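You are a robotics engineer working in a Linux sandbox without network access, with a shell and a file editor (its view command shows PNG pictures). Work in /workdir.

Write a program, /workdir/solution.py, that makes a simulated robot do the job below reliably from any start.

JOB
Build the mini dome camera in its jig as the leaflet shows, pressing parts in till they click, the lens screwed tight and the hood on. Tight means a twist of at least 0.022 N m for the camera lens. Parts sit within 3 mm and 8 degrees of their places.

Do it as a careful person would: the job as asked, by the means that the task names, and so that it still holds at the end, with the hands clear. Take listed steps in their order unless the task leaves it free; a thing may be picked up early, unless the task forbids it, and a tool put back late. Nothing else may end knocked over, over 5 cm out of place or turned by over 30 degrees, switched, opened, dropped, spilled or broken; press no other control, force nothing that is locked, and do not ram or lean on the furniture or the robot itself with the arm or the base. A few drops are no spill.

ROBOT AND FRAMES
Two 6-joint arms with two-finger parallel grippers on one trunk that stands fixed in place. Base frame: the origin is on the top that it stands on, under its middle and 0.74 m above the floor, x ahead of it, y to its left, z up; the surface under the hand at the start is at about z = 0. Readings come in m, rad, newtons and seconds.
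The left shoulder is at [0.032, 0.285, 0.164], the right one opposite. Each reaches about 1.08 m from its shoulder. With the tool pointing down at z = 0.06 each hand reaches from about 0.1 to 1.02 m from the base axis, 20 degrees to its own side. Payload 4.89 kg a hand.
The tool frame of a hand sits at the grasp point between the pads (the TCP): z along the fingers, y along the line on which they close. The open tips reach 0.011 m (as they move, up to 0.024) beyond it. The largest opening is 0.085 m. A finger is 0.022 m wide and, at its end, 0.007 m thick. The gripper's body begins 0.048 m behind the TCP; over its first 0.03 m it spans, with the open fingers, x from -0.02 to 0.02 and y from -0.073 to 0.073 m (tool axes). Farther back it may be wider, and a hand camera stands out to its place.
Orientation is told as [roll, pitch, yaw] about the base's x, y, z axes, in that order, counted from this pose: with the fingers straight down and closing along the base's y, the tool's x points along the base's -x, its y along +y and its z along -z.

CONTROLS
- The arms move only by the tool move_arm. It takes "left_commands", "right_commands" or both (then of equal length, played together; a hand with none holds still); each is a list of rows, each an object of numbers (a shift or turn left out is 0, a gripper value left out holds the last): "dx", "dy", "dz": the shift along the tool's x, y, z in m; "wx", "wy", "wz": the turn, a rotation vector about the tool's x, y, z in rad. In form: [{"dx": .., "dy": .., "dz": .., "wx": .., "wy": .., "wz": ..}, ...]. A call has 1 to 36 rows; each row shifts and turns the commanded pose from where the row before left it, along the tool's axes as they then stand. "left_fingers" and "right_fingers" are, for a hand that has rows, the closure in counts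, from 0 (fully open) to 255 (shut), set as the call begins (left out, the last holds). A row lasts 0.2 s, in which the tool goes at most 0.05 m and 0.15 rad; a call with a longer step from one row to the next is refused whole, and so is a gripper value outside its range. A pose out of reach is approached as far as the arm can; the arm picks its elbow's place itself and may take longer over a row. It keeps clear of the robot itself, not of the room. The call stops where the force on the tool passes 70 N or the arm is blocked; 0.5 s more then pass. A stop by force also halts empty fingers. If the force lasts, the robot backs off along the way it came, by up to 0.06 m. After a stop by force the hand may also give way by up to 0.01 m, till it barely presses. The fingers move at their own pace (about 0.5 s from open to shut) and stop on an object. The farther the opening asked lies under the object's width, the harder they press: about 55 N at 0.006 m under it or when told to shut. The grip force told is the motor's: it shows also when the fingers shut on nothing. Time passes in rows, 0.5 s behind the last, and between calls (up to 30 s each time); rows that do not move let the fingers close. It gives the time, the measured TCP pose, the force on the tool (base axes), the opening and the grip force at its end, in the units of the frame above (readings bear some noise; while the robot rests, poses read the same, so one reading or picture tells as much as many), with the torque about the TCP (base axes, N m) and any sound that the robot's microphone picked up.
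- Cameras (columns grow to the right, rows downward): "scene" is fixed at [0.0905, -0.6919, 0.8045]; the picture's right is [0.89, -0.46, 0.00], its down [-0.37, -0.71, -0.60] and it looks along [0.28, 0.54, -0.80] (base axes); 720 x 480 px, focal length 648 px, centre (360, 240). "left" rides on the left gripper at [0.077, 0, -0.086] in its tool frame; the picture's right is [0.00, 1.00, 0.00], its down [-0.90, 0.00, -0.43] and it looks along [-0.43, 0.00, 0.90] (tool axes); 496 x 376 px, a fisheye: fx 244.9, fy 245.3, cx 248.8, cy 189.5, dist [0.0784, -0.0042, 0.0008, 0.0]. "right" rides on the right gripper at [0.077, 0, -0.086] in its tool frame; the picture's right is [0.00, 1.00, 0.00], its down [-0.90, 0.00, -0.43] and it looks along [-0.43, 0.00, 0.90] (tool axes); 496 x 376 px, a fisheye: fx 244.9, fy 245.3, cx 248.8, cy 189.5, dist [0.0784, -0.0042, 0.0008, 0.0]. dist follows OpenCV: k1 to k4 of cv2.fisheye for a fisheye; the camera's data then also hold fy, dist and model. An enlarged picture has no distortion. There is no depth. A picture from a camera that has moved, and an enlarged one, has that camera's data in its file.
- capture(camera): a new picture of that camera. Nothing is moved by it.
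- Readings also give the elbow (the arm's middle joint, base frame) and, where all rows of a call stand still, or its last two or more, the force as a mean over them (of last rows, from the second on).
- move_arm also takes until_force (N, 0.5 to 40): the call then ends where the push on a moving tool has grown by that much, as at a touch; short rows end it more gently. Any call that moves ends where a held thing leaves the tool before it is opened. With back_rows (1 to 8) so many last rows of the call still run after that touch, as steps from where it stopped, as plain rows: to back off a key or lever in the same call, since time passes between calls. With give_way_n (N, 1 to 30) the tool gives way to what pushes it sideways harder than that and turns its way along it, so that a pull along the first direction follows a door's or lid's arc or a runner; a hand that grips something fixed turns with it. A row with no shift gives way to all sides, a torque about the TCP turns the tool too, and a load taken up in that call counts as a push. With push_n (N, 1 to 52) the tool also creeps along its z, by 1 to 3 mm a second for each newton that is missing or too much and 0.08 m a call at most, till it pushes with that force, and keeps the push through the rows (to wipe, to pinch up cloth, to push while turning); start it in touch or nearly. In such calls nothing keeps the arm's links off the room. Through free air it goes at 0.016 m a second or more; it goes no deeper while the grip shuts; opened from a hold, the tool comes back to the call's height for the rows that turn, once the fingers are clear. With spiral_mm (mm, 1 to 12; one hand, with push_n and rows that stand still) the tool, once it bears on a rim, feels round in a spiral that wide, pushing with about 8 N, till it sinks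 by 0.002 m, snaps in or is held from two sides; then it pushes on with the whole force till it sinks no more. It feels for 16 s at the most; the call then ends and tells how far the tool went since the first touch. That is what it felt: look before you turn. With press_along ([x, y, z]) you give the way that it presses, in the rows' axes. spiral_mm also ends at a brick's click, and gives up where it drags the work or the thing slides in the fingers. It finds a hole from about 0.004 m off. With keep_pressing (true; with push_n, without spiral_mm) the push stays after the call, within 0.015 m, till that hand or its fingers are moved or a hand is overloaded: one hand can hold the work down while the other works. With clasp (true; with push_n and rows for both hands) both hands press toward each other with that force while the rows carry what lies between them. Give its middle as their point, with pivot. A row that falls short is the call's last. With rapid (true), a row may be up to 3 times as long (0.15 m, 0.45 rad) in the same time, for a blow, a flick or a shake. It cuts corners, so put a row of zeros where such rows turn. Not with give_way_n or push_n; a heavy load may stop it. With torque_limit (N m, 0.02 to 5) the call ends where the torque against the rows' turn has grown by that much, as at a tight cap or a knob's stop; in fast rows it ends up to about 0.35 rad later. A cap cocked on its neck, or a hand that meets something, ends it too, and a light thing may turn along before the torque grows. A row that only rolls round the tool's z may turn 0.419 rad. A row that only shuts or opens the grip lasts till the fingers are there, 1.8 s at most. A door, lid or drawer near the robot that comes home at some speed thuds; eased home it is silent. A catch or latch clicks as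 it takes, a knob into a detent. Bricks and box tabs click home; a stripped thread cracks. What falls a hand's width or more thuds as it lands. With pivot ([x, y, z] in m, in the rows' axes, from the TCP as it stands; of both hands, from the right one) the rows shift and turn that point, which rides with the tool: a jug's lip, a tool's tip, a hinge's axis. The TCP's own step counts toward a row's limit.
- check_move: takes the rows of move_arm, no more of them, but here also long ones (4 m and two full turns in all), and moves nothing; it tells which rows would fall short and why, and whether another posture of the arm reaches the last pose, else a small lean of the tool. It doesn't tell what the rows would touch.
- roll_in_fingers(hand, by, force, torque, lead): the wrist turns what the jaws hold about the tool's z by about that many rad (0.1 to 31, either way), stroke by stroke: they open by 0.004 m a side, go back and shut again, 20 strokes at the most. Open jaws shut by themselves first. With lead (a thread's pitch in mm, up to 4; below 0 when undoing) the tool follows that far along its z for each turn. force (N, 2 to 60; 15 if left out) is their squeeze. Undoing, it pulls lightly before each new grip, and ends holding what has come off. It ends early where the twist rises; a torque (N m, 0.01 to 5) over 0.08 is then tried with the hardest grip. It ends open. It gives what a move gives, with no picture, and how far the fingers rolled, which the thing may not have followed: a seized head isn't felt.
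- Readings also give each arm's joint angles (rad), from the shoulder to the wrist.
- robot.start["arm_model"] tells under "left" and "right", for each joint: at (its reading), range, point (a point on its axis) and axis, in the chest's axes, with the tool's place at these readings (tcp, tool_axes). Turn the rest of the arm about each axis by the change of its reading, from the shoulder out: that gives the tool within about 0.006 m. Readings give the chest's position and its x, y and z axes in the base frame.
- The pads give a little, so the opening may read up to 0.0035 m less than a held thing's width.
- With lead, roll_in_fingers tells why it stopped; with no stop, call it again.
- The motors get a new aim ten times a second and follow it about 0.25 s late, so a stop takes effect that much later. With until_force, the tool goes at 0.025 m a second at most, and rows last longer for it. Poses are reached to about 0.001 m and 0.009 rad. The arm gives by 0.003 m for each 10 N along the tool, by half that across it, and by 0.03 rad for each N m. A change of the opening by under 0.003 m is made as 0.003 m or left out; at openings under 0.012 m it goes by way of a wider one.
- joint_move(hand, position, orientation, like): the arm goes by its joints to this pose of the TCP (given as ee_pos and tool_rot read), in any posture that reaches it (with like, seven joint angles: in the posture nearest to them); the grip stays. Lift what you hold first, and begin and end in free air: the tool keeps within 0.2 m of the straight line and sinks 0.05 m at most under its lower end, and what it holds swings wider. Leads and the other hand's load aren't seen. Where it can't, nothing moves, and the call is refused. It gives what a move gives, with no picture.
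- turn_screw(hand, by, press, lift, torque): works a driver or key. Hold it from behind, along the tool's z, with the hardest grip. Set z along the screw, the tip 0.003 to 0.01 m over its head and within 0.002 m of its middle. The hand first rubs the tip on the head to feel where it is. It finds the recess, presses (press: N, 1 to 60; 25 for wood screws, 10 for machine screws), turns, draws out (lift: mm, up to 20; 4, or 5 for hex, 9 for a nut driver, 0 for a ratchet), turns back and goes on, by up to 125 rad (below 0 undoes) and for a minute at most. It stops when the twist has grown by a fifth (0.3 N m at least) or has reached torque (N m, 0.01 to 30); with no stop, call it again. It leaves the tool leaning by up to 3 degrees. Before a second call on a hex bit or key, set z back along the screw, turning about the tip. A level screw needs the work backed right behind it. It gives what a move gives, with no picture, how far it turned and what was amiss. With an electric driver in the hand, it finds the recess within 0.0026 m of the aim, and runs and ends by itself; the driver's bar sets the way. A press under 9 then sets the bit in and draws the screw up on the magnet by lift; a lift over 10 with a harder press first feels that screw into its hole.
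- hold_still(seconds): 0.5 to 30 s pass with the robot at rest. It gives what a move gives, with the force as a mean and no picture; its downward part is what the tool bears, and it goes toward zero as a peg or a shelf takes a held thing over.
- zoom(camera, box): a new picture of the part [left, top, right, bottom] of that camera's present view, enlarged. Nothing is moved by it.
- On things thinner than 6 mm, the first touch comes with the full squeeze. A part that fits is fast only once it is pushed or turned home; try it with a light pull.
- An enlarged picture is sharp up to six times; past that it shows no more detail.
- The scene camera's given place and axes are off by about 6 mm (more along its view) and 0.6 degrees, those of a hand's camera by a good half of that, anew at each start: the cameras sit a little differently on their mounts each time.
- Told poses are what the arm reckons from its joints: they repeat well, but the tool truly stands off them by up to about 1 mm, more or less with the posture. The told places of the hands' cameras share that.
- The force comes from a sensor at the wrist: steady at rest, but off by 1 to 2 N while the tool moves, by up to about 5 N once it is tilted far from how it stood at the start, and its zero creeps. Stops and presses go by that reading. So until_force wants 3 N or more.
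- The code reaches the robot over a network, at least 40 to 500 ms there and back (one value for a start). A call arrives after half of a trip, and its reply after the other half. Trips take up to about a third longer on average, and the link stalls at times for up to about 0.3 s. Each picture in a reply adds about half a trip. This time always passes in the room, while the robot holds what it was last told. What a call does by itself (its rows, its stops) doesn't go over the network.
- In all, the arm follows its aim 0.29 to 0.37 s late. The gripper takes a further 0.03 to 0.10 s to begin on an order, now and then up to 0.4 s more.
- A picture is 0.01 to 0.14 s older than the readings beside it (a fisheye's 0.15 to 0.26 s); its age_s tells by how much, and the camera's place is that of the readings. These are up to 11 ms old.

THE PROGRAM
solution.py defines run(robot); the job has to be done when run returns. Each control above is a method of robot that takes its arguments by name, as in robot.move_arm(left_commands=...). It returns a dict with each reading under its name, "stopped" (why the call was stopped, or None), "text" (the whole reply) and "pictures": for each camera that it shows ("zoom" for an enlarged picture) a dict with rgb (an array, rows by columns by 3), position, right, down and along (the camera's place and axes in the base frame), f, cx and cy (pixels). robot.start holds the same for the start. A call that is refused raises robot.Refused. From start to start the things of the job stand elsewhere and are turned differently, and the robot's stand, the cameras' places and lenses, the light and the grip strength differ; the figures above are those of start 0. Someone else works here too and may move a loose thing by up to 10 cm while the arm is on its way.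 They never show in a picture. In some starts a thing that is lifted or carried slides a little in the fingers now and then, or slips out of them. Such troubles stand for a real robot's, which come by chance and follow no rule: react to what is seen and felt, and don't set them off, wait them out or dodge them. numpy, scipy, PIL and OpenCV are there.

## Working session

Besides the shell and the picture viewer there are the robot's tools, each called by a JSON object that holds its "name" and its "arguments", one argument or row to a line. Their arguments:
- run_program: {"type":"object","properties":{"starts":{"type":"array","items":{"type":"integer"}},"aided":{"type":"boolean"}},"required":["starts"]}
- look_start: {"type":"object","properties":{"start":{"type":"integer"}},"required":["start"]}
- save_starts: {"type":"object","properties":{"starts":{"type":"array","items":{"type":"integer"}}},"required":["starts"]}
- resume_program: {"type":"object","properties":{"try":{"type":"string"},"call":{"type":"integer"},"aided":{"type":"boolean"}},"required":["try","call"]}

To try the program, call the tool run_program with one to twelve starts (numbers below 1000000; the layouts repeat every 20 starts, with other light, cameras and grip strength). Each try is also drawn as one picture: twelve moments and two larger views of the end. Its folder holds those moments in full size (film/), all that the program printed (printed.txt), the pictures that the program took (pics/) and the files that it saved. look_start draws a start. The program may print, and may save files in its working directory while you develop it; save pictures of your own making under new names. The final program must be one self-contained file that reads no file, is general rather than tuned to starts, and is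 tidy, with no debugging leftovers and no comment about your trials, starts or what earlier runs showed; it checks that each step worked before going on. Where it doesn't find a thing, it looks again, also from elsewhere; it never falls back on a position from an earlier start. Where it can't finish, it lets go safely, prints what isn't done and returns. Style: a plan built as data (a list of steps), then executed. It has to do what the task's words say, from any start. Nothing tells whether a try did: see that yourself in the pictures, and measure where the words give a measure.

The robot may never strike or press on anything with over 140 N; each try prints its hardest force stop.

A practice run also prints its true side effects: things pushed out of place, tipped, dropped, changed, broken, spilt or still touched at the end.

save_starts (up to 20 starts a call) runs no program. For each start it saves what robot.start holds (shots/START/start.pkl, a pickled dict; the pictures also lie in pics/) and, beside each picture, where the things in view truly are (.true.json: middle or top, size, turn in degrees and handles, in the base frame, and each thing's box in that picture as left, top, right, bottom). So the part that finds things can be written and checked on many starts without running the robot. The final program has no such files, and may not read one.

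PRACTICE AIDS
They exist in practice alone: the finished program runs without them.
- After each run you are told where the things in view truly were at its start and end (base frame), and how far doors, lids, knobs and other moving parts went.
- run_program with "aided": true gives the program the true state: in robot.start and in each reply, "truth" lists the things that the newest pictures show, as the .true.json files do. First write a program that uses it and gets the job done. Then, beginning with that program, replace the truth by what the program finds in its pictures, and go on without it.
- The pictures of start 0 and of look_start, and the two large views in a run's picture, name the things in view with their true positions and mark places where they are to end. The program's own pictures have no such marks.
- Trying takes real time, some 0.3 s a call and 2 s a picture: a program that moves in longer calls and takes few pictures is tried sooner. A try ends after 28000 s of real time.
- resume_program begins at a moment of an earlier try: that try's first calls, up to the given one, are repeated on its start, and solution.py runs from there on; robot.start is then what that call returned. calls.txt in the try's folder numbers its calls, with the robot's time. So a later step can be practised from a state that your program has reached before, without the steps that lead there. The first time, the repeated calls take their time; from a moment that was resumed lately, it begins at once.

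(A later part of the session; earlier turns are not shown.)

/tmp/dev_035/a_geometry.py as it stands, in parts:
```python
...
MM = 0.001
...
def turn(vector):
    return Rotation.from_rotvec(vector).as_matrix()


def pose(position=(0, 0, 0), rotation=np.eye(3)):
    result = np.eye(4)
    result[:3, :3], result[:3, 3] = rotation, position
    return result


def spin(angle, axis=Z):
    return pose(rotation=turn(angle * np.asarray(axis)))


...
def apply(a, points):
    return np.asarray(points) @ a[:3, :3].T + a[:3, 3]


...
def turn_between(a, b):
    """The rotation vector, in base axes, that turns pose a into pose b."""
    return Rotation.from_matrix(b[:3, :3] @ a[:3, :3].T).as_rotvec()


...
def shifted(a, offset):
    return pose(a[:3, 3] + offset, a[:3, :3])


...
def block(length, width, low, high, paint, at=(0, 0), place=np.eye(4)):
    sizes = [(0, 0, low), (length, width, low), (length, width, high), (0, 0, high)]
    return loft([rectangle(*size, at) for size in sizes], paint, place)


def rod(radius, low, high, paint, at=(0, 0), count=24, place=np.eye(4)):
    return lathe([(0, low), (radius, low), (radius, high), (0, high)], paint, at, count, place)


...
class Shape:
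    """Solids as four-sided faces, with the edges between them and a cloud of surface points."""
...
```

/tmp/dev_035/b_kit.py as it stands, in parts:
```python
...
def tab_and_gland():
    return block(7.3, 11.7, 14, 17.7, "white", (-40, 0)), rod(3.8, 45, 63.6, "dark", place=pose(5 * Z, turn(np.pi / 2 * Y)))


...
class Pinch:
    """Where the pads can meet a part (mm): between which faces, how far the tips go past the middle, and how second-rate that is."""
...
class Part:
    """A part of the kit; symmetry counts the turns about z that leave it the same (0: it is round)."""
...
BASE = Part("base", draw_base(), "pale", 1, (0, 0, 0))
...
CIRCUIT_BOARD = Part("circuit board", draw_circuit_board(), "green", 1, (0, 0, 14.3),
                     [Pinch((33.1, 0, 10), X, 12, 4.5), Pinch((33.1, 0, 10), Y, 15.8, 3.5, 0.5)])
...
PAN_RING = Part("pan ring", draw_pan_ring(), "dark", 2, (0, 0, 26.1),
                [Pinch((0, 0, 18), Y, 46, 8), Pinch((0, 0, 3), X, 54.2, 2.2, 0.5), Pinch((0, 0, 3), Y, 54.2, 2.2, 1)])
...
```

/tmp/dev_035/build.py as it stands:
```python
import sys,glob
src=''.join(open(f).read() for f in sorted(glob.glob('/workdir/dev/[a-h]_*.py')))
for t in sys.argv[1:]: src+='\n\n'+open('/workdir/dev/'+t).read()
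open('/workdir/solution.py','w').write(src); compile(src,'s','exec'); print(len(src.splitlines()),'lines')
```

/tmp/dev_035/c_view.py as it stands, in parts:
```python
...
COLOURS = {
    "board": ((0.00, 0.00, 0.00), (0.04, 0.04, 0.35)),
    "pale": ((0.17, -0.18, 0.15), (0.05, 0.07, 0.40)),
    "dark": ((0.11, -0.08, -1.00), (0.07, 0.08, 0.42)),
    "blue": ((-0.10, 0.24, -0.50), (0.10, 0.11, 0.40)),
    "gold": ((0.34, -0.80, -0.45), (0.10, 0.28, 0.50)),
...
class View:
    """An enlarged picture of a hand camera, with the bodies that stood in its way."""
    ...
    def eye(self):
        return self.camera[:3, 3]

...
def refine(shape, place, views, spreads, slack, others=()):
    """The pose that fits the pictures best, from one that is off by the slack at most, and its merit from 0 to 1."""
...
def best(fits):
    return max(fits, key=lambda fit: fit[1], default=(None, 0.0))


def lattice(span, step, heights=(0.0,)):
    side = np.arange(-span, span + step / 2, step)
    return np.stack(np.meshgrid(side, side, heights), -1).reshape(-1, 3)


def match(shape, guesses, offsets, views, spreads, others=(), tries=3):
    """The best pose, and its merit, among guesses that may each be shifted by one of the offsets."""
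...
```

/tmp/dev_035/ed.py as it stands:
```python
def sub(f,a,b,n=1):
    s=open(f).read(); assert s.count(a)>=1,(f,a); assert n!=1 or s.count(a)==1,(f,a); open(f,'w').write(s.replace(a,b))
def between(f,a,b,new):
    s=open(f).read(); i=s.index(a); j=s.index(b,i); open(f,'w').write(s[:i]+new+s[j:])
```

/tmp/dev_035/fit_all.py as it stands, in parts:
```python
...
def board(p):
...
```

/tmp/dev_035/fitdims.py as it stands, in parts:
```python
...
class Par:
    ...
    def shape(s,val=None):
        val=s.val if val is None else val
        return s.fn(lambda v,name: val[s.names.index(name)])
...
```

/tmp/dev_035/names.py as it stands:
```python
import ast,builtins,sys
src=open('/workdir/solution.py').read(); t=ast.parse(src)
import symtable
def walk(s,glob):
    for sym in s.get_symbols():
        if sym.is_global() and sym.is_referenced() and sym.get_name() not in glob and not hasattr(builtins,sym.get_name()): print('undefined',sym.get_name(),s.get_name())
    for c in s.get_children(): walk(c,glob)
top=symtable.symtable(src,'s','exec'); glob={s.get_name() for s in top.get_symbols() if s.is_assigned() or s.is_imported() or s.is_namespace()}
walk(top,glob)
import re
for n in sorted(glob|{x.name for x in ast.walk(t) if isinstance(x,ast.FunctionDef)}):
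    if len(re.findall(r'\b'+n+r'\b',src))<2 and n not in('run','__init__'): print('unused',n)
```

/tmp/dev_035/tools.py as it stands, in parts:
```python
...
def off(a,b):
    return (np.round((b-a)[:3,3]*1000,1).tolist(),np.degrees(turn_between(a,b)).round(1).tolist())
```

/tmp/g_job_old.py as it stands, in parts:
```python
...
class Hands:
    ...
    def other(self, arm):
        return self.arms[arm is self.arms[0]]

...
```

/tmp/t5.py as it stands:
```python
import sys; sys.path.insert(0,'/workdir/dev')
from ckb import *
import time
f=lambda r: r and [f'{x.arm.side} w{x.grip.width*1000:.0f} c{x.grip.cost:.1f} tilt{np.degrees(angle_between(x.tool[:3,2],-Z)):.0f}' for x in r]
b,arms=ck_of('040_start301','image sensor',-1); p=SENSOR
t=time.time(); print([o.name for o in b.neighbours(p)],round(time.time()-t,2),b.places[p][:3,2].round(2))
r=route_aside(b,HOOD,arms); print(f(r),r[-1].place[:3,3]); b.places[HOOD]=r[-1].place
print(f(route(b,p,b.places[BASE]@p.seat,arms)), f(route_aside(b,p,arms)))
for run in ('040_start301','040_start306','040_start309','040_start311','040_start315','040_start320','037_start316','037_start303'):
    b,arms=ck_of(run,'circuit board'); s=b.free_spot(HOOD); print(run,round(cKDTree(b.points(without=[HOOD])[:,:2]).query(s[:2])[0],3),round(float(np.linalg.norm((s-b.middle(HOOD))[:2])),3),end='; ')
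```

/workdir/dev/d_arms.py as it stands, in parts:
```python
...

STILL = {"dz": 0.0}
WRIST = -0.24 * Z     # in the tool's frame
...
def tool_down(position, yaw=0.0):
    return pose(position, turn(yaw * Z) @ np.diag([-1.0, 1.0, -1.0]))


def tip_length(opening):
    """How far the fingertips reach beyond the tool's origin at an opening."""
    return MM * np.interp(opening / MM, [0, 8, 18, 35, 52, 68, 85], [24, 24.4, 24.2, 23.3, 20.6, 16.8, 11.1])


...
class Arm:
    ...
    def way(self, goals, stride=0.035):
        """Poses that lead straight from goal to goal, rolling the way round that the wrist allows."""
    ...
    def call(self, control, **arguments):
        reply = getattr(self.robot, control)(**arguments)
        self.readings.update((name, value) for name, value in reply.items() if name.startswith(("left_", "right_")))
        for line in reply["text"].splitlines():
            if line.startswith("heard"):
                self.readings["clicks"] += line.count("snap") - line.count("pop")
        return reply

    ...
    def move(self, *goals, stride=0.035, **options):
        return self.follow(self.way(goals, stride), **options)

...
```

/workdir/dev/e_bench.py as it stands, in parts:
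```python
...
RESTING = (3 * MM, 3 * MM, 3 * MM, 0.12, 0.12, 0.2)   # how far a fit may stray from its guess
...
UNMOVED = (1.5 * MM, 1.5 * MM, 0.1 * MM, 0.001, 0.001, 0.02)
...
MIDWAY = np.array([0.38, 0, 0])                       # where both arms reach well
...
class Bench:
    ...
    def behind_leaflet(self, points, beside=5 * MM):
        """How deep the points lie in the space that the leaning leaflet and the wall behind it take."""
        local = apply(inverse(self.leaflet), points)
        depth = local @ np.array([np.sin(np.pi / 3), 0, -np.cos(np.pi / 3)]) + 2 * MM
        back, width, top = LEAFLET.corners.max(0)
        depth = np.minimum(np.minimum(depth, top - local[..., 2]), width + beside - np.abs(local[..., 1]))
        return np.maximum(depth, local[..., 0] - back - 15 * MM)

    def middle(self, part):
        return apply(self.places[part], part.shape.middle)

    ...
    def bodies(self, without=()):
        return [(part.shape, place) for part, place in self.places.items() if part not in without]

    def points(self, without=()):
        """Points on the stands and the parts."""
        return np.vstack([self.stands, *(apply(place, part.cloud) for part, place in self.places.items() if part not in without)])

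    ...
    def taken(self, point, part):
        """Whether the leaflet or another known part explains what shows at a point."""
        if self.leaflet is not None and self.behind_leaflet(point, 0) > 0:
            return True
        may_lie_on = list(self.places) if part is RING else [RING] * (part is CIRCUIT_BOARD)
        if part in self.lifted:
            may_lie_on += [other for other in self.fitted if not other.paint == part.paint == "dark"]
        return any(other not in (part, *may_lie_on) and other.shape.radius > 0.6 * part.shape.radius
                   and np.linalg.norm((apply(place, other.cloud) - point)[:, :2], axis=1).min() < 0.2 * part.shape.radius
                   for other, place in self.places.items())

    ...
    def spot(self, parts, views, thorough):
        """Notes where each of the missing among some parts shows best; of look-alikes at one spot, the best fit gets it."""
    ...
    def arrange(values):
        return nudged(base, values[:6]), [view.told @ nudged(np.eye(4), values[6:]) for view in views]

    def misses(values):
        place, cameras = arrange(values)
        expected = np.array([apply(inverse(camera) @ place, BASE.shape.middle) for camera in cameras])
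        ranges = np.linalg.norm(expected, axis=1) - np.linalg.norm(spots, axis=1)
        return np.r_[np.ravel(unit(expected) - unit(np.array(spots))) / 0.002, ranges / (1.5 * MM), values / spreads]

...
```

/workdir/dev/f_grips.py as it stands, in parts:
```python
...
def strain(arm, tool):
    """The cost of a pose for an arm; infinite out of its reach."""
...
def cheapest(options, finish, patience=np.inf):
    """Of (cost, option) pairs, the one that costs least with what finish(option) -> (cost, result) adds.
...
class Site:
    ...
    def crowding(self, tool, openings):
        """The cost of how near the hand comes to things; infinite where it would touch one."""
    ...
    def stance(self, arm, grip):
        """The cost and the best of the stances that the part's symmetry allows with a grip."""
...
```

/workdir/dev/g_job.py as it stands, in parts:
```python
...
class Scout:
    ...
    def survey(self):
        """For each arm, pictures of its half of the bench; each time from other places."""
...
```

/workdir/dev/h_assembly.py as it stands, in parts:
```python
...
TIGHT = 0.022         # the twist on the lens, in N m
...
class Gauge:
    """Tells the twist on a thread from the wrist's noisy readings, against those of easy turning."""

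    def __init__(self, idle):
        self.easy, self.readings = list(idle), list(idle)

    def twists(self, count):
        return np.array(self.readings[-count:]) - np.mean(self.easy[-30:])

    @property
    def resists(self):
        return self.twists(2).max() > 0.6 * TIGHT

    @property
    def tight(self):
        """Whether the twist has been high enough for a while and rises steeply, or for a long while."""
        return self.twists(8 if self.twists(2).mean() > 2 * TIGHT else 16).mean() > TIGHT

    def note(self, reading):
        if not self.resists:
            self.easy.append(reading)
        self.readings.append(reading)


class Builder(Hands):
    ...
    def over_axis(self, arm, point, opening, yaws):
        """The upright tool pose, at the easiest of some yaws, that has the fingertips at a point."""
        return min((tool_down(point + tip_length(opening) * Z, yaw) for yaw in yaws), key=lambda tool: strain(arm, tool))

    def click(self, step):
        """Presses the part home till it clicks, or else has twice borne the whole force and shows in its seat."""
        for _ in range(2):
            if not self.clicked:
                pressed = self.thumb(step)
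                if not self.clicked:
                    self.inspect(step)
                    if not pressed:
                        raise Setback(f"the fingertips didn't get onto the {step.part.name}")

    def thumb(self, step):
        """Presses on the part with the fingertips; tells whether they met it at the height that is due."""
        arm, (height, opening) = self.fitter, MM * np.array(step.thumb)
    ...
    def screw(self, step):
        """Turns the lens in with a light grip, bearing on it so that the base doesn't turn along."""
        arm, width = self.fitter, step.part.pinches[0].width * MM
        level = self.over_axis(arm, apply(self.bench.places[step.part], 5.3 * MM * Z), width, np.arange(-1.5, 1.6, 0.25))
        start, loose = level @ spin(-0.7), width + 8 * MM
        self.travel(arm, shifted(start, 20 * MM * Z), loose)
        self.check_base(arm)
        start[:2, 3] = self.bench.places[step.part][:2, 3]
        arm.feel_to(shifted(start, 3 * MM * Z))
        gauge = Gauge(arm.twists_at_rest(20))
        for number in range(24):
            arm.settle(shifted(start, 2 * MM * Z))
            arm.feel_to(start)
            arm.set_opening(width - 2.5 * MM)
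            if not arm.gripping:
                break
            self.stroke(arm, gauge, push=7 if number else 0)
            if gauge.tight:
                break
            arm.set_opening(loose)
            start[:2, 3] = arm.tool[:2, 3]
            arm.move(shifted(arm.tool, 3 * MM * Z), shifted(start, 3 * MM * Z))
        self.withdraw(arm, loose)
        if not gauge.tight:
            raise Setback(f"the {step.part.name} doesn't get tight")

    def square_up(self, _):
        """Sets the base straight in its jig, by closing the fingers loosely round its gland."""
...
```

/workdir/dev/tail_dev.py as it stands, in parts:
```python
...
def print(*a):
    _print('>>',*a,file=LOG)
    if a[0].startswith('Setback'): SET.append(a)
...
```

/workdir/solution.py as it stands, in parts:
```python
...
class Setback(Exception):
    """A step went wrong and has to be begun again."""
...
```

```bash
cd /workdir/dev; export OMP_NUM_THREADS=1 OPENBLAS_NUM_THREADS=1; cat > e.py <<'E'
from ed import *
between('h_assembly.py','''    @property
    def tight(self):''','    def note(self','''    @property
    def twist(self):
        """The mean twist over a long while, or over a shorter one where it rises steeply."""
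        return self.twists(8 if self.twists(2).mean() > 2 * TIGHT else 16).mean()

    @property
    def tight(self):
        return self.twist > TIGHT

''')
sub('h_assembly.py','''            raise Setback(f"the {step.part.name} doesn't get tight")
''','''            raise Setback(f"the {step.part.name} doesn't get tight")
        print(f"The {step.part.name} is tight, at a twist of {gauge.twists(4).mean():.3f} N m.")
''')
between('h_assembly.py','''    @property
    def twist(self):''','    def note(self','''    @property
    def tight(self):
        """Whether the twist has been high enough for a while and rises steeply, or for a long while."""
        return self.twists(8 if self.twists(2).mean() > 2 * TIGHT else 16).mean() > TIGHT

''')
E
python3 e.py; python3 build.py; python3 names.py; awk 'length>120' ../solution.py | wc -l; awk '{if(length>m)m=length} END{print m}' ../solution.py; grep -n -i -E 'start[s ]?[0-9]|trial|debug|earlier|open\(|pickle|truth' ../solution.py | cut -c1-140; for f in [a-h]_*.py; do awk -v f=$f 'length>120{print f":"NR": "$0}' $f; done
```

```text
1873 lines
44
133
564:        def misses(trial):
565:            place, cameras = arrange(trial)
a_geometry.py:139:         self.crease = ((self.normals[one] * self.normals[other]).sum(1) < 0.8) | (self.paints[one] != self.paints[other])
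b_kit.py:3: # ---------------------------------------------------------------- the kit (mm; each part stands on z = 0 as it is fitted)
b_kit.py:11:     return block(7.3, 11.7, 14, 17.7, "white", (-40, 0)), rod(3.8, 45, 63.6, "dark", place=pose(5 * Z, turn(np.pi / 2 * Y)))
b_kit.py:17:     return Shape(tube(55.9, 50.5, 0, 6.1, "cream"), lathe(dish, "white"), lathe(post, "metal", count=24), *tab_and_gland())
b_kit.py:36:     return Shape(block(18, 5.8, 0, 6.3, "dark"), block(19.8, 5.8, 6.3, 17.1, "blue"), block(10.2, 6.4, 8.1, 15.1, "dark"))
b_kit.py:86:     """Where the pads can meet a part (mm): between which faces, how far the tips go past the middle, and how second-rate that is."""
b_kit.py:125: MICROPHONE = Part("microphone", Shape(can(3.9, 14, "gold"), rod(3.3, 14, 14.15, "dark", count=12)), "gold", 0, (23.3, 23.3, 16.2),
b_kit.py:126:                   [Pinch((0, 0, 11), Y, 7.9, 3.2), Pinch((0, 0, 3), Y, 7.9, 3.2, 0.5), Pinch((0, 0, 7.1), Z, 14.2, 3.2, 1)])
b_kit.py:128:                [Pinch((0, 0, 10.2), Y, 11.9, 3.5), Pinch((0, 0, 2.5), Y, 11.9, 3.2, 0.5), Pinch((0, 0, 6.6), Z, 13.2, 4.5, 1)],
b_kit.py:142: LENS = Part("lens", draw_lens(), "dark", 0, (0, 0, 66.8), [Pinch((0, 0, 12), Y, 17, 4), Pinch((0, 0, 2.3), Y, 10.6, 2.6, 0.5)])
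b_kit.py:148: DECKS = ((BASE, 43, 14.3), (CIRCUIT_BOARD, 41.5, 16.2), (PAN_RING, 27, 32.1))   # radius and height of what a part can fall on
c_view.py:95:         odds = np.array([(1 + (((hue - mean[:, None, None]) / spread[:, None, None]) ** 2).sum(0) / 8) ** -5.5 / spread.prod()
c_view.py:165:         total = np.tensordot(weights, sliding_window_view(maps, window[::-1], (1, 2))[layers, spots[:, 1], spots[:, 0]], 1)
d_arms.py:94:         return Shape(*(block(*(high - low)[:2], low[2], high[2], "dark", (low + high)[:2] / 2) for low, high in boxes)), self.tool
d_arms.py:120:                 return joints if (np.abs(joints - self.limits.mean(1)) < np.ptp(self.limits, axis=1) / 2 - margin).all() else None
d_arms.py:163:         rows = [dict(zip(("dx", "dy", "dz", "wx", "wy", "wz"), np.r_[step[:3, 3], turn_between(np.eye(4), step)].tolist()))
d_arms.py:180:             self.move(*(shifted(aim, np.full(3, sway * MM)) for sway in (1.3, -1.1, 0.9, -0.7, 0.5, -0.3, 0)), until_force=8)
d_arms.py:198:         """Shifts the tool so that it bears down with about this force and not sideways; it may roll clockwise meanwhile."""
d_arms.py:217:         picture = self.call("zoom", camera=self.side, box=np.r_[middle - half, middle + half].tolist())["pictures"]["zoom"]
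e_bench.py:69:         return np.vstack([self.stands, *(apply(place, part.cloud) for part, place in self.places.items() if part not in without)])
e_bench.py:73:         spots = apply(self.board, [(x, y, 0) for x in np.arange(-0.03, 0.15, 0.02) for y in np.arange(-0.28, 0.29, 0.02)])
e_bench.py:75:         return spots[np.argmax(np.minimum(room, part.shape.radius + 0.05) - 0.05 * np.linalg.norm(spots - MIDWAY, axis=1))]
e_bench.py:120:                    and np.linalg.norm((apply(place, other.cloud) - point)[:, :2], axis=1).min() < 0.2 * part.shape.radius
e_bench.py:154:             doubts = 0.25 * spill * (part.paint == "dark") + 0.08 * np.clip(sunk - 1, 0, 1) + 0.04 * max(0.0, -place[2, 2])
e_bench.py:168:         """Notes where each of the missing among some parts shows best; of look-alikes at one spot, the best fit gets it."""
e_bench.py:200:     """How a camera really sits on its hand, from its pictures of the base; also the base's pose and the fit's support."""
f_grips.py:110:             self.places = np.array([pose(middle) @ spin(yaw) @ pose(-middle) @ place for yaw in np.arange(12) * np.pi / 6])
f_grips.py:138:         return cheapest([(cost + doubt + 0.03 * (1 + (place @ grip.tool)[0, 0]), place) for cost, place in self.known[grip]],
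f_grips.py:160:     return cheapest([(grip.cost + tilt, (arm, grip, tilt)) for grip, tilt in tilts for arm in arms], finish, patience=60)[1]
f_grips.py:180:             return sum(strain(each.arm, each.tool) + site.crowding(each.tool, each.grip.openings) for each in pair), pair
g_job.py:7: CLOSE_LOOK, WARY_LOOK, WIDE_LOOK = 0.115, 0.2, 0.28   # and so at the kit, at something unknown beside it, and round about
g_job.py:8: SURVEYS = (           # for each look over the bench: the hands' x and backward lean, the left hand's stops in y, the right hand's
g_job.py:50:             if self.bench.leaflet is None or all(self.bench.behind_leaflet(apply(tool, points)).max() < -4 * MM for tool in way):
g_job.py:119:             if (lean or way[0] == 1) and points[:, 2].min() > lowest and self.bench.behind_leaflet(points).max() < -0.015:
g_job.py:165:             views, doubles = sum(self.survey().values(), []), [bench.middle(each) for each in kin if each in bench.places]
g_job.py:223:         place, merit = match(part.shape, [stance.place], lattice(3 * MM, 0.5 * MM), [view], UNMOVED, bench.bodies(without=[part]))
g_job.py:241:         slides = np.array([by * down + aside * np.cross(down, Y) for by in np.arange(-6, 10, 0.5) for aside in (-0.6, 0, 0.6)])
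g_job.py:256:         seen, _ = best([refine(part.shape, place, [view], spreads, 2.5 * MM), match(part.shape, [place], slides, [view], spreads)])
h_assembly.py:65:         fits = [refine(mark.shape, bench.places[mark] @ spin(yaw), [view], UNMOVED, 2.5 * MM, bench.bodies(without=[mark]) + held)
h_assembly.py:73:         """Presses down ever harder till it clicks or the tool is as low, or the force as high, as it may be; then eases off."""
h_assembly.py:132:         astray, merit = match(part.shape, guesses, lattice(8 * MM, MM, np.arange(0, step.mouth + 4, 2) * MM), views, RESTING, others)
h_assembly.py:143:         return min((tool_down(point + tip_length(opening) * Z, yaw) for yaw in yaws), key=lambda tool: strain(arm, tool))
h_assembly.py:184:         level = self.over_axis(arm, apply(self.bench.places[step.part], 5.3 * MM * Z), width, np.arange(-1.5, 1.6, 0.25))
h_assembly.py:212:         tool = self.over_axis(arm, self.bench.places[BASE][:3, 3] + board[:3, :3] @ [69 * MM, 0, 1.8 * MM], 10 * MM, yaws)
```

```bash
cd /workdir/dev; export OMP_NUM_THREADS=1 OPENBLAS_NUM_THREADS=1; cat > e.py <<'E'
from ed import *
sub('b_kit.py','# ---------------------------------------------------------------- the kit (mm; each part stands on z = 0 as it is fitted)','# ---------------------------------------------------------------- the kit (mm; each part upright on z = 0)')
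sub('b_kit.py','"""Where the pads can meet a part (mm): between which faces, how far the tips go past the middle, and how second-rate that is."""','"""Where the pads can meet a part (mm), how far the tips go past the middle, and how second-rate that is."""')
sub('b_kit.py','DECKS = ((BASE, 43, 14.3), (CIRCUIT_BOARD, 41.5, 16.2), (PAN_RING, 27, 32.1))   # radius and height of what a part can fall on','DECKS = ((BASE, 43, 14.3), (CIRCUIT_BOARD, 41.5, 16.2), (PAN_RING, 27, 32.1))   # flat tops: radius and height')
sub('b_kit.py','"gold", 0, (23.3, 23.3, 16.2),\n                  [Pinch((0, 0, 11), Y, 7.9, 3.2), Pinch((0, 0, 3), Y, 7.9, 3.2, 0.5), Pinch(','"gold", 0,\n                  (23.3, 23.3, 16.2), [Pinch((0, 0, 11), Y, 7.9, 3.2), Pinch((0, 0, 3), Y, 7.9, 3.2, 0.5),\n                                       Pinch(')
sub('d_arms.py','"""Shifts the tool so that it bears down with about this force and not sideways; it may roll clockwise meanwhile."""','"""Makes the tool bear down with about this force and not sideways; it may roll clockwise meanwhile."""')
sub('d_arms.py','''                return joints if (np.abs(joints - self.limits.mean(1)) < np.ptp(self.limits, axis=1) / 2 - margin).all() else None''','''                within = np.abs(joints - self.limits.mean(1)) < np.ptp(self.limits, axis=1) / 2 - margin
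                return joints if within.all() else None''')
sub('d_arms.py','''        return Shape(*(block(*(high - low)[:2], low[2], high[2], "dark", (low + high)[:2] / 2) for low, high in boxes)), self.tool''','''        solids = [block(*(high - low)[:2], low[2], high[2], "dark", (low + high)[:2] / 2) for low, high in boxes]
        return Shape(*solids), self.tool''')
sub('d_arms.py','''        rows = [dict(zip(("dx", "dy", "dz", "wx", "wy", "wz"), np.r_[step[:3, 3], turn_between(np.eye(4), step)].tolist()))
                for step in steps]''','''        rows = [dict(zip(ROW, np.r_[step[:3, 3], turn_between(np.eye(4), step)].tolist())) for step in steps]''')
sub('d_arms.py','STILL = {','ROW = ("dx", "dy", "dz", "wx", "wy", "wz")\nSTILL = {')
sub('d_arms.py','''        picture = self.call("zoom", camera=self.side, box=np.r_[middle - half, middle + half].tolist())["pictures"]["zoom"]
        return View(picture, self.mount''','''        reply = self.call("zoom", camera=self.side, box=np.r_[middle - half, middle + half].tolist())
        return View(reply["pictures"]["zoom"], self.mount''')
sub('c_view.py','''        def misses(trial):
            place, cameras = arrange(trial)''','''        def misses(guess):
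            place, cameras = arrange(guess)''')
sub('c_view.py','''        odds = np.array([(1 + (((hue - mean[:, None, None]) / spread[:, None, None]) ** 2).sum(0) / 8) ** -5.5 / spread.prod()
                         for mean, spread in np.float32(list(COLOURS.values()))])''','''        odds = np.array([(1 + (((hue - mean) / spread) ** 2).sum(0) / 8) ** -5.5 / spread.prod()
                         for mean, spread in np.float32(list(COLOURS.values()))[..., None, None]])''')
sub('c_view.py','''        total = np.tensordot(weights, sliding_window_view(maps, window[::-1], (1, 2))[layers, spots[:, 1], spots[:, 0]], 1)
        return total[shifts[:, 1], shifts[:, 0]]''','''        windows = sliding_window_view(maps, window[::-1], (1, 2))[layers, spots[:, 1], spots[:, 0]]
        return np.tensordot(weights, windows, 1)[shifts[:, 1], shifts[:, 0]]''')
sub('e_bench.py','"""Notes where each of the missing among some parts shows best; of look-alikes at one spot, the best fit gets it."""','"""Notes where each missing one of some parts shows best; of look-alikes, the best fit gets a spot."""')
sub('e_bench.py','''"""How a camera really sits on its hand, from its pictures of the base; also the base's pose and the fit's support."""''','''"""From a camera's pictures of the base: how it sits on its hand, the base's pose, and the fit's support."""''')
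sub('e_bench.py','''        return np.vstack([self.stands, *(apply(place, part.cloud) for part, place in self.places.items() if part not in without)])''','''        clouds = [apply(place, part.cloud) for part, place in self.places.items() if part not in without]
        return np.vstack([self.stands, *clouds])''')
sub('e_bench.py','''        return spots[np.argmax(np.minimum(room, part.shape.radius + 0.05) - 0.05 * np.linalg.norm(spots - MIDWAY, axis=1))]''','''        merits = np.minimum(room, part.shape.radius + 0.05) - 0.05 * np.linalg.norm(spots - MIDWAY, axis=1)
        return spots[merits.argmax()]''')
sub('e_bench.py','''        spots = apply(self.board, [(x, y, 0) for x in np.arange(-0.03, 0.15, 0.02) for y in np.arange(-0.28, 0.29, 0.02)])''','''        spots = apply(self.board, list(product(np.arange(-0.03, 0.15, 0.02), np.arange(-0.28, 0.29, 0.02), [0])))''')
sub('e_bench.py','''        return any(other not in (part, *may_lie_on) and other.shape.radius > 0.6 * part.shape.radius
                   and np.linalg.norm((apply(place, other.cloud) - point)[:, :2], axis=1).min() < 0.2 * part.shape.radius''','''        radius = part.shape.radius
        return any(other not in (part, *may_lie_on) and other.shape.radius > 0.6 * radius
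                   and np.linalg.norm((apply(place, other.cloud) - point)[:, :2], axis=1).min() < 0.2 * radius''')
sub('e_bench.py','''            doubts = 0.25 * spill * (part.paint == "dark") + 0.08 * np.clip(sunk - 1, 0, 1) + 0.04 * max(0.0, -place[2, 2])
            return place, merit - doubts''','''            upturned = max(0.0, -place[2, 2])
            doubts = 0.25 * spill * (part.paint == "dark") + 0.08 * np.clip(sunk - 1, 0, 1) + 0.04 * upturned
            return place, merit - doubts''')
sub('f_grips.py','''    return cheapest([(grip.cost + tilt, (arm, grip, tilt)) for grip, tilt in tilts for arm in arms], finish, patience=60)[1]''','''    options = [(grip.cost + tilt, (arm, grip, tilt)) for grip, tilt in tilts for arm in arms]
    return cheapest(options, finish, patience=60)[1]''')
sub('f_grips.py','''            return sum(strain(each.arm, each.tool) + site.crowding(each.tool, each.grip.openings) for each in pair), pair''','''            costs = [strain(each.arm, each.tool) + site.crowding(each.tool, each.grip.openings) for each in pair]
            return sum(costs), pair''')
sub('f_grips.py','''        return cheapest([(cost + doubt + 0.03 * (1 + (place @ grip.tool)[0, 0]), place) for cost, place in self.known[grip]],
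                        lambda''','''        options = [(cost + doubt + 0.03 * (1 + (place @ grip.tool)[0, 0]), place) for cost, place in self.known[grip]]
        return cheapest(options, lambda''')
sub('g_job.py','''CLOSE_LOOK, WARY_LOOK, WIDE_LOOK = 0.115, 0.2, 0.28   # and so at the kit, at something unknown beside it, and round about
SURVEYS = (           # for each look over the bench: the hands' x and backward lean, the left hand's stops in y, the right hand's''','''CLOSE_LOOK = 0.115    # from this far, at the kit
WARY_LOOK = 0.2       # at something unknown beside the kit
WIDE_LOOK = 0.28      # round the place where a part went missing
SURVEYS = (           # looks over the bench: the hands' x and backward lean, the left hand's stops in y, the right's''')
sub('g_job.py','''            if self.bench.leaflet is None or all(self.bench.behind_leaflet(apply(tool, points)).max() < -4 * MM for tool in way):''','''            depths = (self.bench.behind_leaflet(apply(tool, points)).max() for tool in way)
            if self.bench.leaflet is None or all(depth < -4 * MM for depth in depths):''')
sub('g_job.py','''            if (lean or way[0] == 1) and points[:, 2].min() > lowest and self.bench.behind_leaflet(points).max() < -0.015:''','''            if ((lean or way[0] == 1) and points[:, 2].min() > lowest
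                    and self.bench.behind_leaflet(points).max() < -0.015):''')
sub('g_job.py','''            views, doubles = sum(self.survey().values(), []), [bench.middle(each) for each in kin if each in bench.places]''','''            views = sum(self.survey().values(), [])
            doubles = [bench.middle(each) for each in kin if each in bench.places]''')
sub('g_job.py','''        place, merit = match(part.shape, [stance.place], lattice(3 * MM, 0.5 * MM), [view], UNMOVED, bench.bodies(without=[part]))''','''        others = bench.bodies(without=[part])
        place, merit = match(part.shape, [stance.place], lattice(3 * MM, 0.5 * MM), [view], UNMOVED, others)''')
sub('h_assembly.py','''        fits = [refine(mark.shape, bench.places[mark] @ spin(yaw), [view], UNMOVED, 2.5 * MM, bench.bodies(without=[mark]) + held)''','''        others = bench.bodies(without=[mark]) + held
        fits = [refine(mark.shape, bench.places[mark] @ spin(yaw), [view], UNMOVED, 2.5 * MM, others)''')
sub('h_assembly.py','"""Presses down ever harder till it clicks or the tool is as low, or the force as high, as it may be; then eases off."""','"""Presses down ever harder, till it clicks or the force or the height is at its limit; then eases off."""')
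sub('h_assembly.py','''        astray, merit = match(part.shape, guesses, lattice(8 * MM, MM, np.arange(0, step.mouth + 4, 2) * MM), views, RESTING, others)''','''        offsets = lattice(8 * MM, MM, np.arange(0, step.mouth + 4, 2) * MM)
        astray, merit = match(part.shape, guesses, offsets, views, RESTING, others)''')
sub('h_assembly.py','''        return min((tool_down(point + tip_length(opening) * Z, yaw) for yaw in yaws), key=lambda tool: strain(arm, tool))''','''        tools = [tool_down(point + tip_length(opening) * Z, yaw) for yaw in yaws]
        return min(tools, key=lambda tool: strain(arm, tool))''')
sub('h_assembly.py','''        level = self.over_axis(arm, apply(self.bench.places[step.part], 5.3 * MM * Z), width, np.arange(-1.5, 1.6, 0.25))''','''        neck = apply(self.bench.places[step.part], 5.3 * MM * Z)
        level = self.over_axis(arm, neck, width, np.arange(-1.5, 1.6, 0.25))''')
sub('h_assembly.py','''        tool = self.over_axis(arm, self.bench.places[BASE][:3, 3] + board[:3, :3] @ [69 * MM, 0, 1.8 * MM], 10 * MM, yaws)''','''        gland = self.bench.places[BASE][:3, 3] + board[:3, :3] @ [69 * MM, 0, 1.8 * MM]
        tool = self.over_axis(arm, gland, 10 * MM, yaws)''')
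sub('h_assembly.py','''                        raise Setback(f"the fingertips didn't get onto the {step.part.name}")
''','''                        raise Setback(f"the fingertips didn't get onto the {step.part.name}")
        if not self.clicked:
            print(f"The {step.part.name} is pressed fully into its seat, but no click was heard.")
''')
def brk(f,before,after,opener):
    s=open(f).read(); assert s.count(before+' '+after)==1,(f,before); i=s.index(before+' '+after)+len(before)
    line=s[s.rfind('\n',0,i)+1:i]; open(f,'w').write(s[:i]+'\n'+' '*(line.index(opener)+len(opener))+s[i+1:])
sub('a_geometry.py','''        self.crease = ((self.normals[one] * self.normals[other]).sum(1) < 0.8) | (self.paints[one] != self.paints[other])''','''        sharp = (self.normals[one] * self.normals[other]).sum(1) < 0.8
        self.crease = sharp | (self.paints[one] != self.paints[other])''')
sub('b_kit.py','''    return block(7.3, 11.7, 14, 17.7, "white", (-40, 0)), rod(3.8, 45, 63.6, "dark", place=pose(5 * Z, turn(np.pi / 2 * Y)))''','''    return (block(7.3, 11.7, 14, 17.7, "white", (-40, 0)),
            rod(3.8, 45, 63.6, "dark", place=pose(5 * Z, turn(np.pi / 2 * Y))))''')
brk('b_kit.py','count=24),','*tab_and_gland())','Shape(')
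brk('b_kit.py','17.1, "blue"),','block(10.2','Shape(')
brk('b_kit.py','11.9, 3.2, 0.5),','Pinch((0, 0, 6.6)','[')
sub('b_kit.py','4.5, 1)],\n               either_way_up=True)','4.5, 1)], either_way_up=True)')
brk('b_kit.py','(0, 0, 66.8),','[Pinch','Part(')
sub('d_arms.py','''            self.move(*(shifted(aim, np.full(3, sway * MM)) for sway in (1.3, -1.1, 0.9, -0.7, 0.5, -0.3, 0)), until_force=8)''','''            sways = [shifted(aim, np.full(3, sway * MM)) for sway in (1.3, -1.1, 0.9, -0.7, 0.5, -0.3, 0)]
            self.move(*sways, until_force=8)''')
brk('f_grips.py','pose(-middle) @ place','for yaw in np.arange(12)','np.array([')
brk('g_job.py','np.cross(down, Y)','for by in','np.array([')
brk('g_job.py','spreads, 2.5 * MM),','match(part.shape, [place]','best([')
E
cp -r /workdir/dev /tmp/dev_pre_wrap; python3 e.py && python3 build.py; python3 names.py; awk 'length>120' ../solution.py | cut -c1-150; python3 /tmp/t5.py | head -3; python3 /tmp/t1.py 2>&1 | head -2; timeout 300 python3 test_survey.py 100 116 2>&1 | tail -6 | cut -c1-220
```

```text
1904 lines
['hood'] 0.0 [-0.17  0.98 -0.09]
['left w59 c0.1 tilt1', 'left w59 c0.1 tilt0'] [0.35521828 0.0391815  0.0080001 ]
['right w17 c1.0 tilt2', 'right w17 c1.0 tilt49', 'left w15 c0.1 tilt49', 'left w15 c0.1 tilt0'] ['right w17 c1.0 tilt2', 'right w17 c1.0 tilt49', 'left w15 c0.1 tilt49', 'left w15 c0.1 tilt0']
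034_start301 power module ([51.9, -122.1, 17.2], [1.9, 180.0, 0.0])
 route ['right w6 c1.4 tilt30', 'right w6 c1.4 tilt72', 'left w6 c0.1 tilt72', 'left w6 c0.1 tilt7'] 2.3
100 base 0.87 2s left 0.80 dm [-0.1  0.   0.1] right 0.84 dm [ 0.1 -0.   0. ] leaf [-2.  0.] yaw 0.0008
   16s miss [] 16s
    eyeball[0] 0.60 1.0 t1/0 4s;
116 base 0.69 2s left 0.84 dm [-0.  -0.7  2.2] right 0.83 dm [-0.1 -0.   0.1] leaf [-2.  0.] yaw -0.0002
   13s miss ['liner'] 15s liner 10!! pan ring 8!!
    power module[2] 0.55 4.9 t94/97 1s; pan ring[1] 0.54 1.9 t17/16 1s; speaker[1] 0.72 1.0 t3/0 1s;
```

```bash
export OMP_NUM_THREADS=1 OPENBLAS_NUM_THREADS=1; cd /tmp/dev_035; sed -i 's#/workdir/dev#/tmp/dev_035#g' tools.py test_survey.py; head -4 tools.py | cut -c1-160; timeout 300 python3 test_survey.py 116 2>&1 | tail -3 | cut -c1-220; cd /workdir; cp solution.py dev/solution_042.txt; tail -3 solution.py
```

```text
import sys,json,glob,pickle,time
for _f in sorted(glob.glob('/tmp/dev_035/[a-h]_*.py')):
    exec(compile(open(_f).read(),_f,'exec'))
from data import *
    D=pickle.load(open(path,'rb'))
                  ~~~~^^^^^^^^^^^
FileNotFoundError: [Errno 2] No such file or directory: '../runs/008_start116/data.pkl'
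            break
        print(f"The {step.part.name} is in.")
    persist(builder.clear_away, robot)
```

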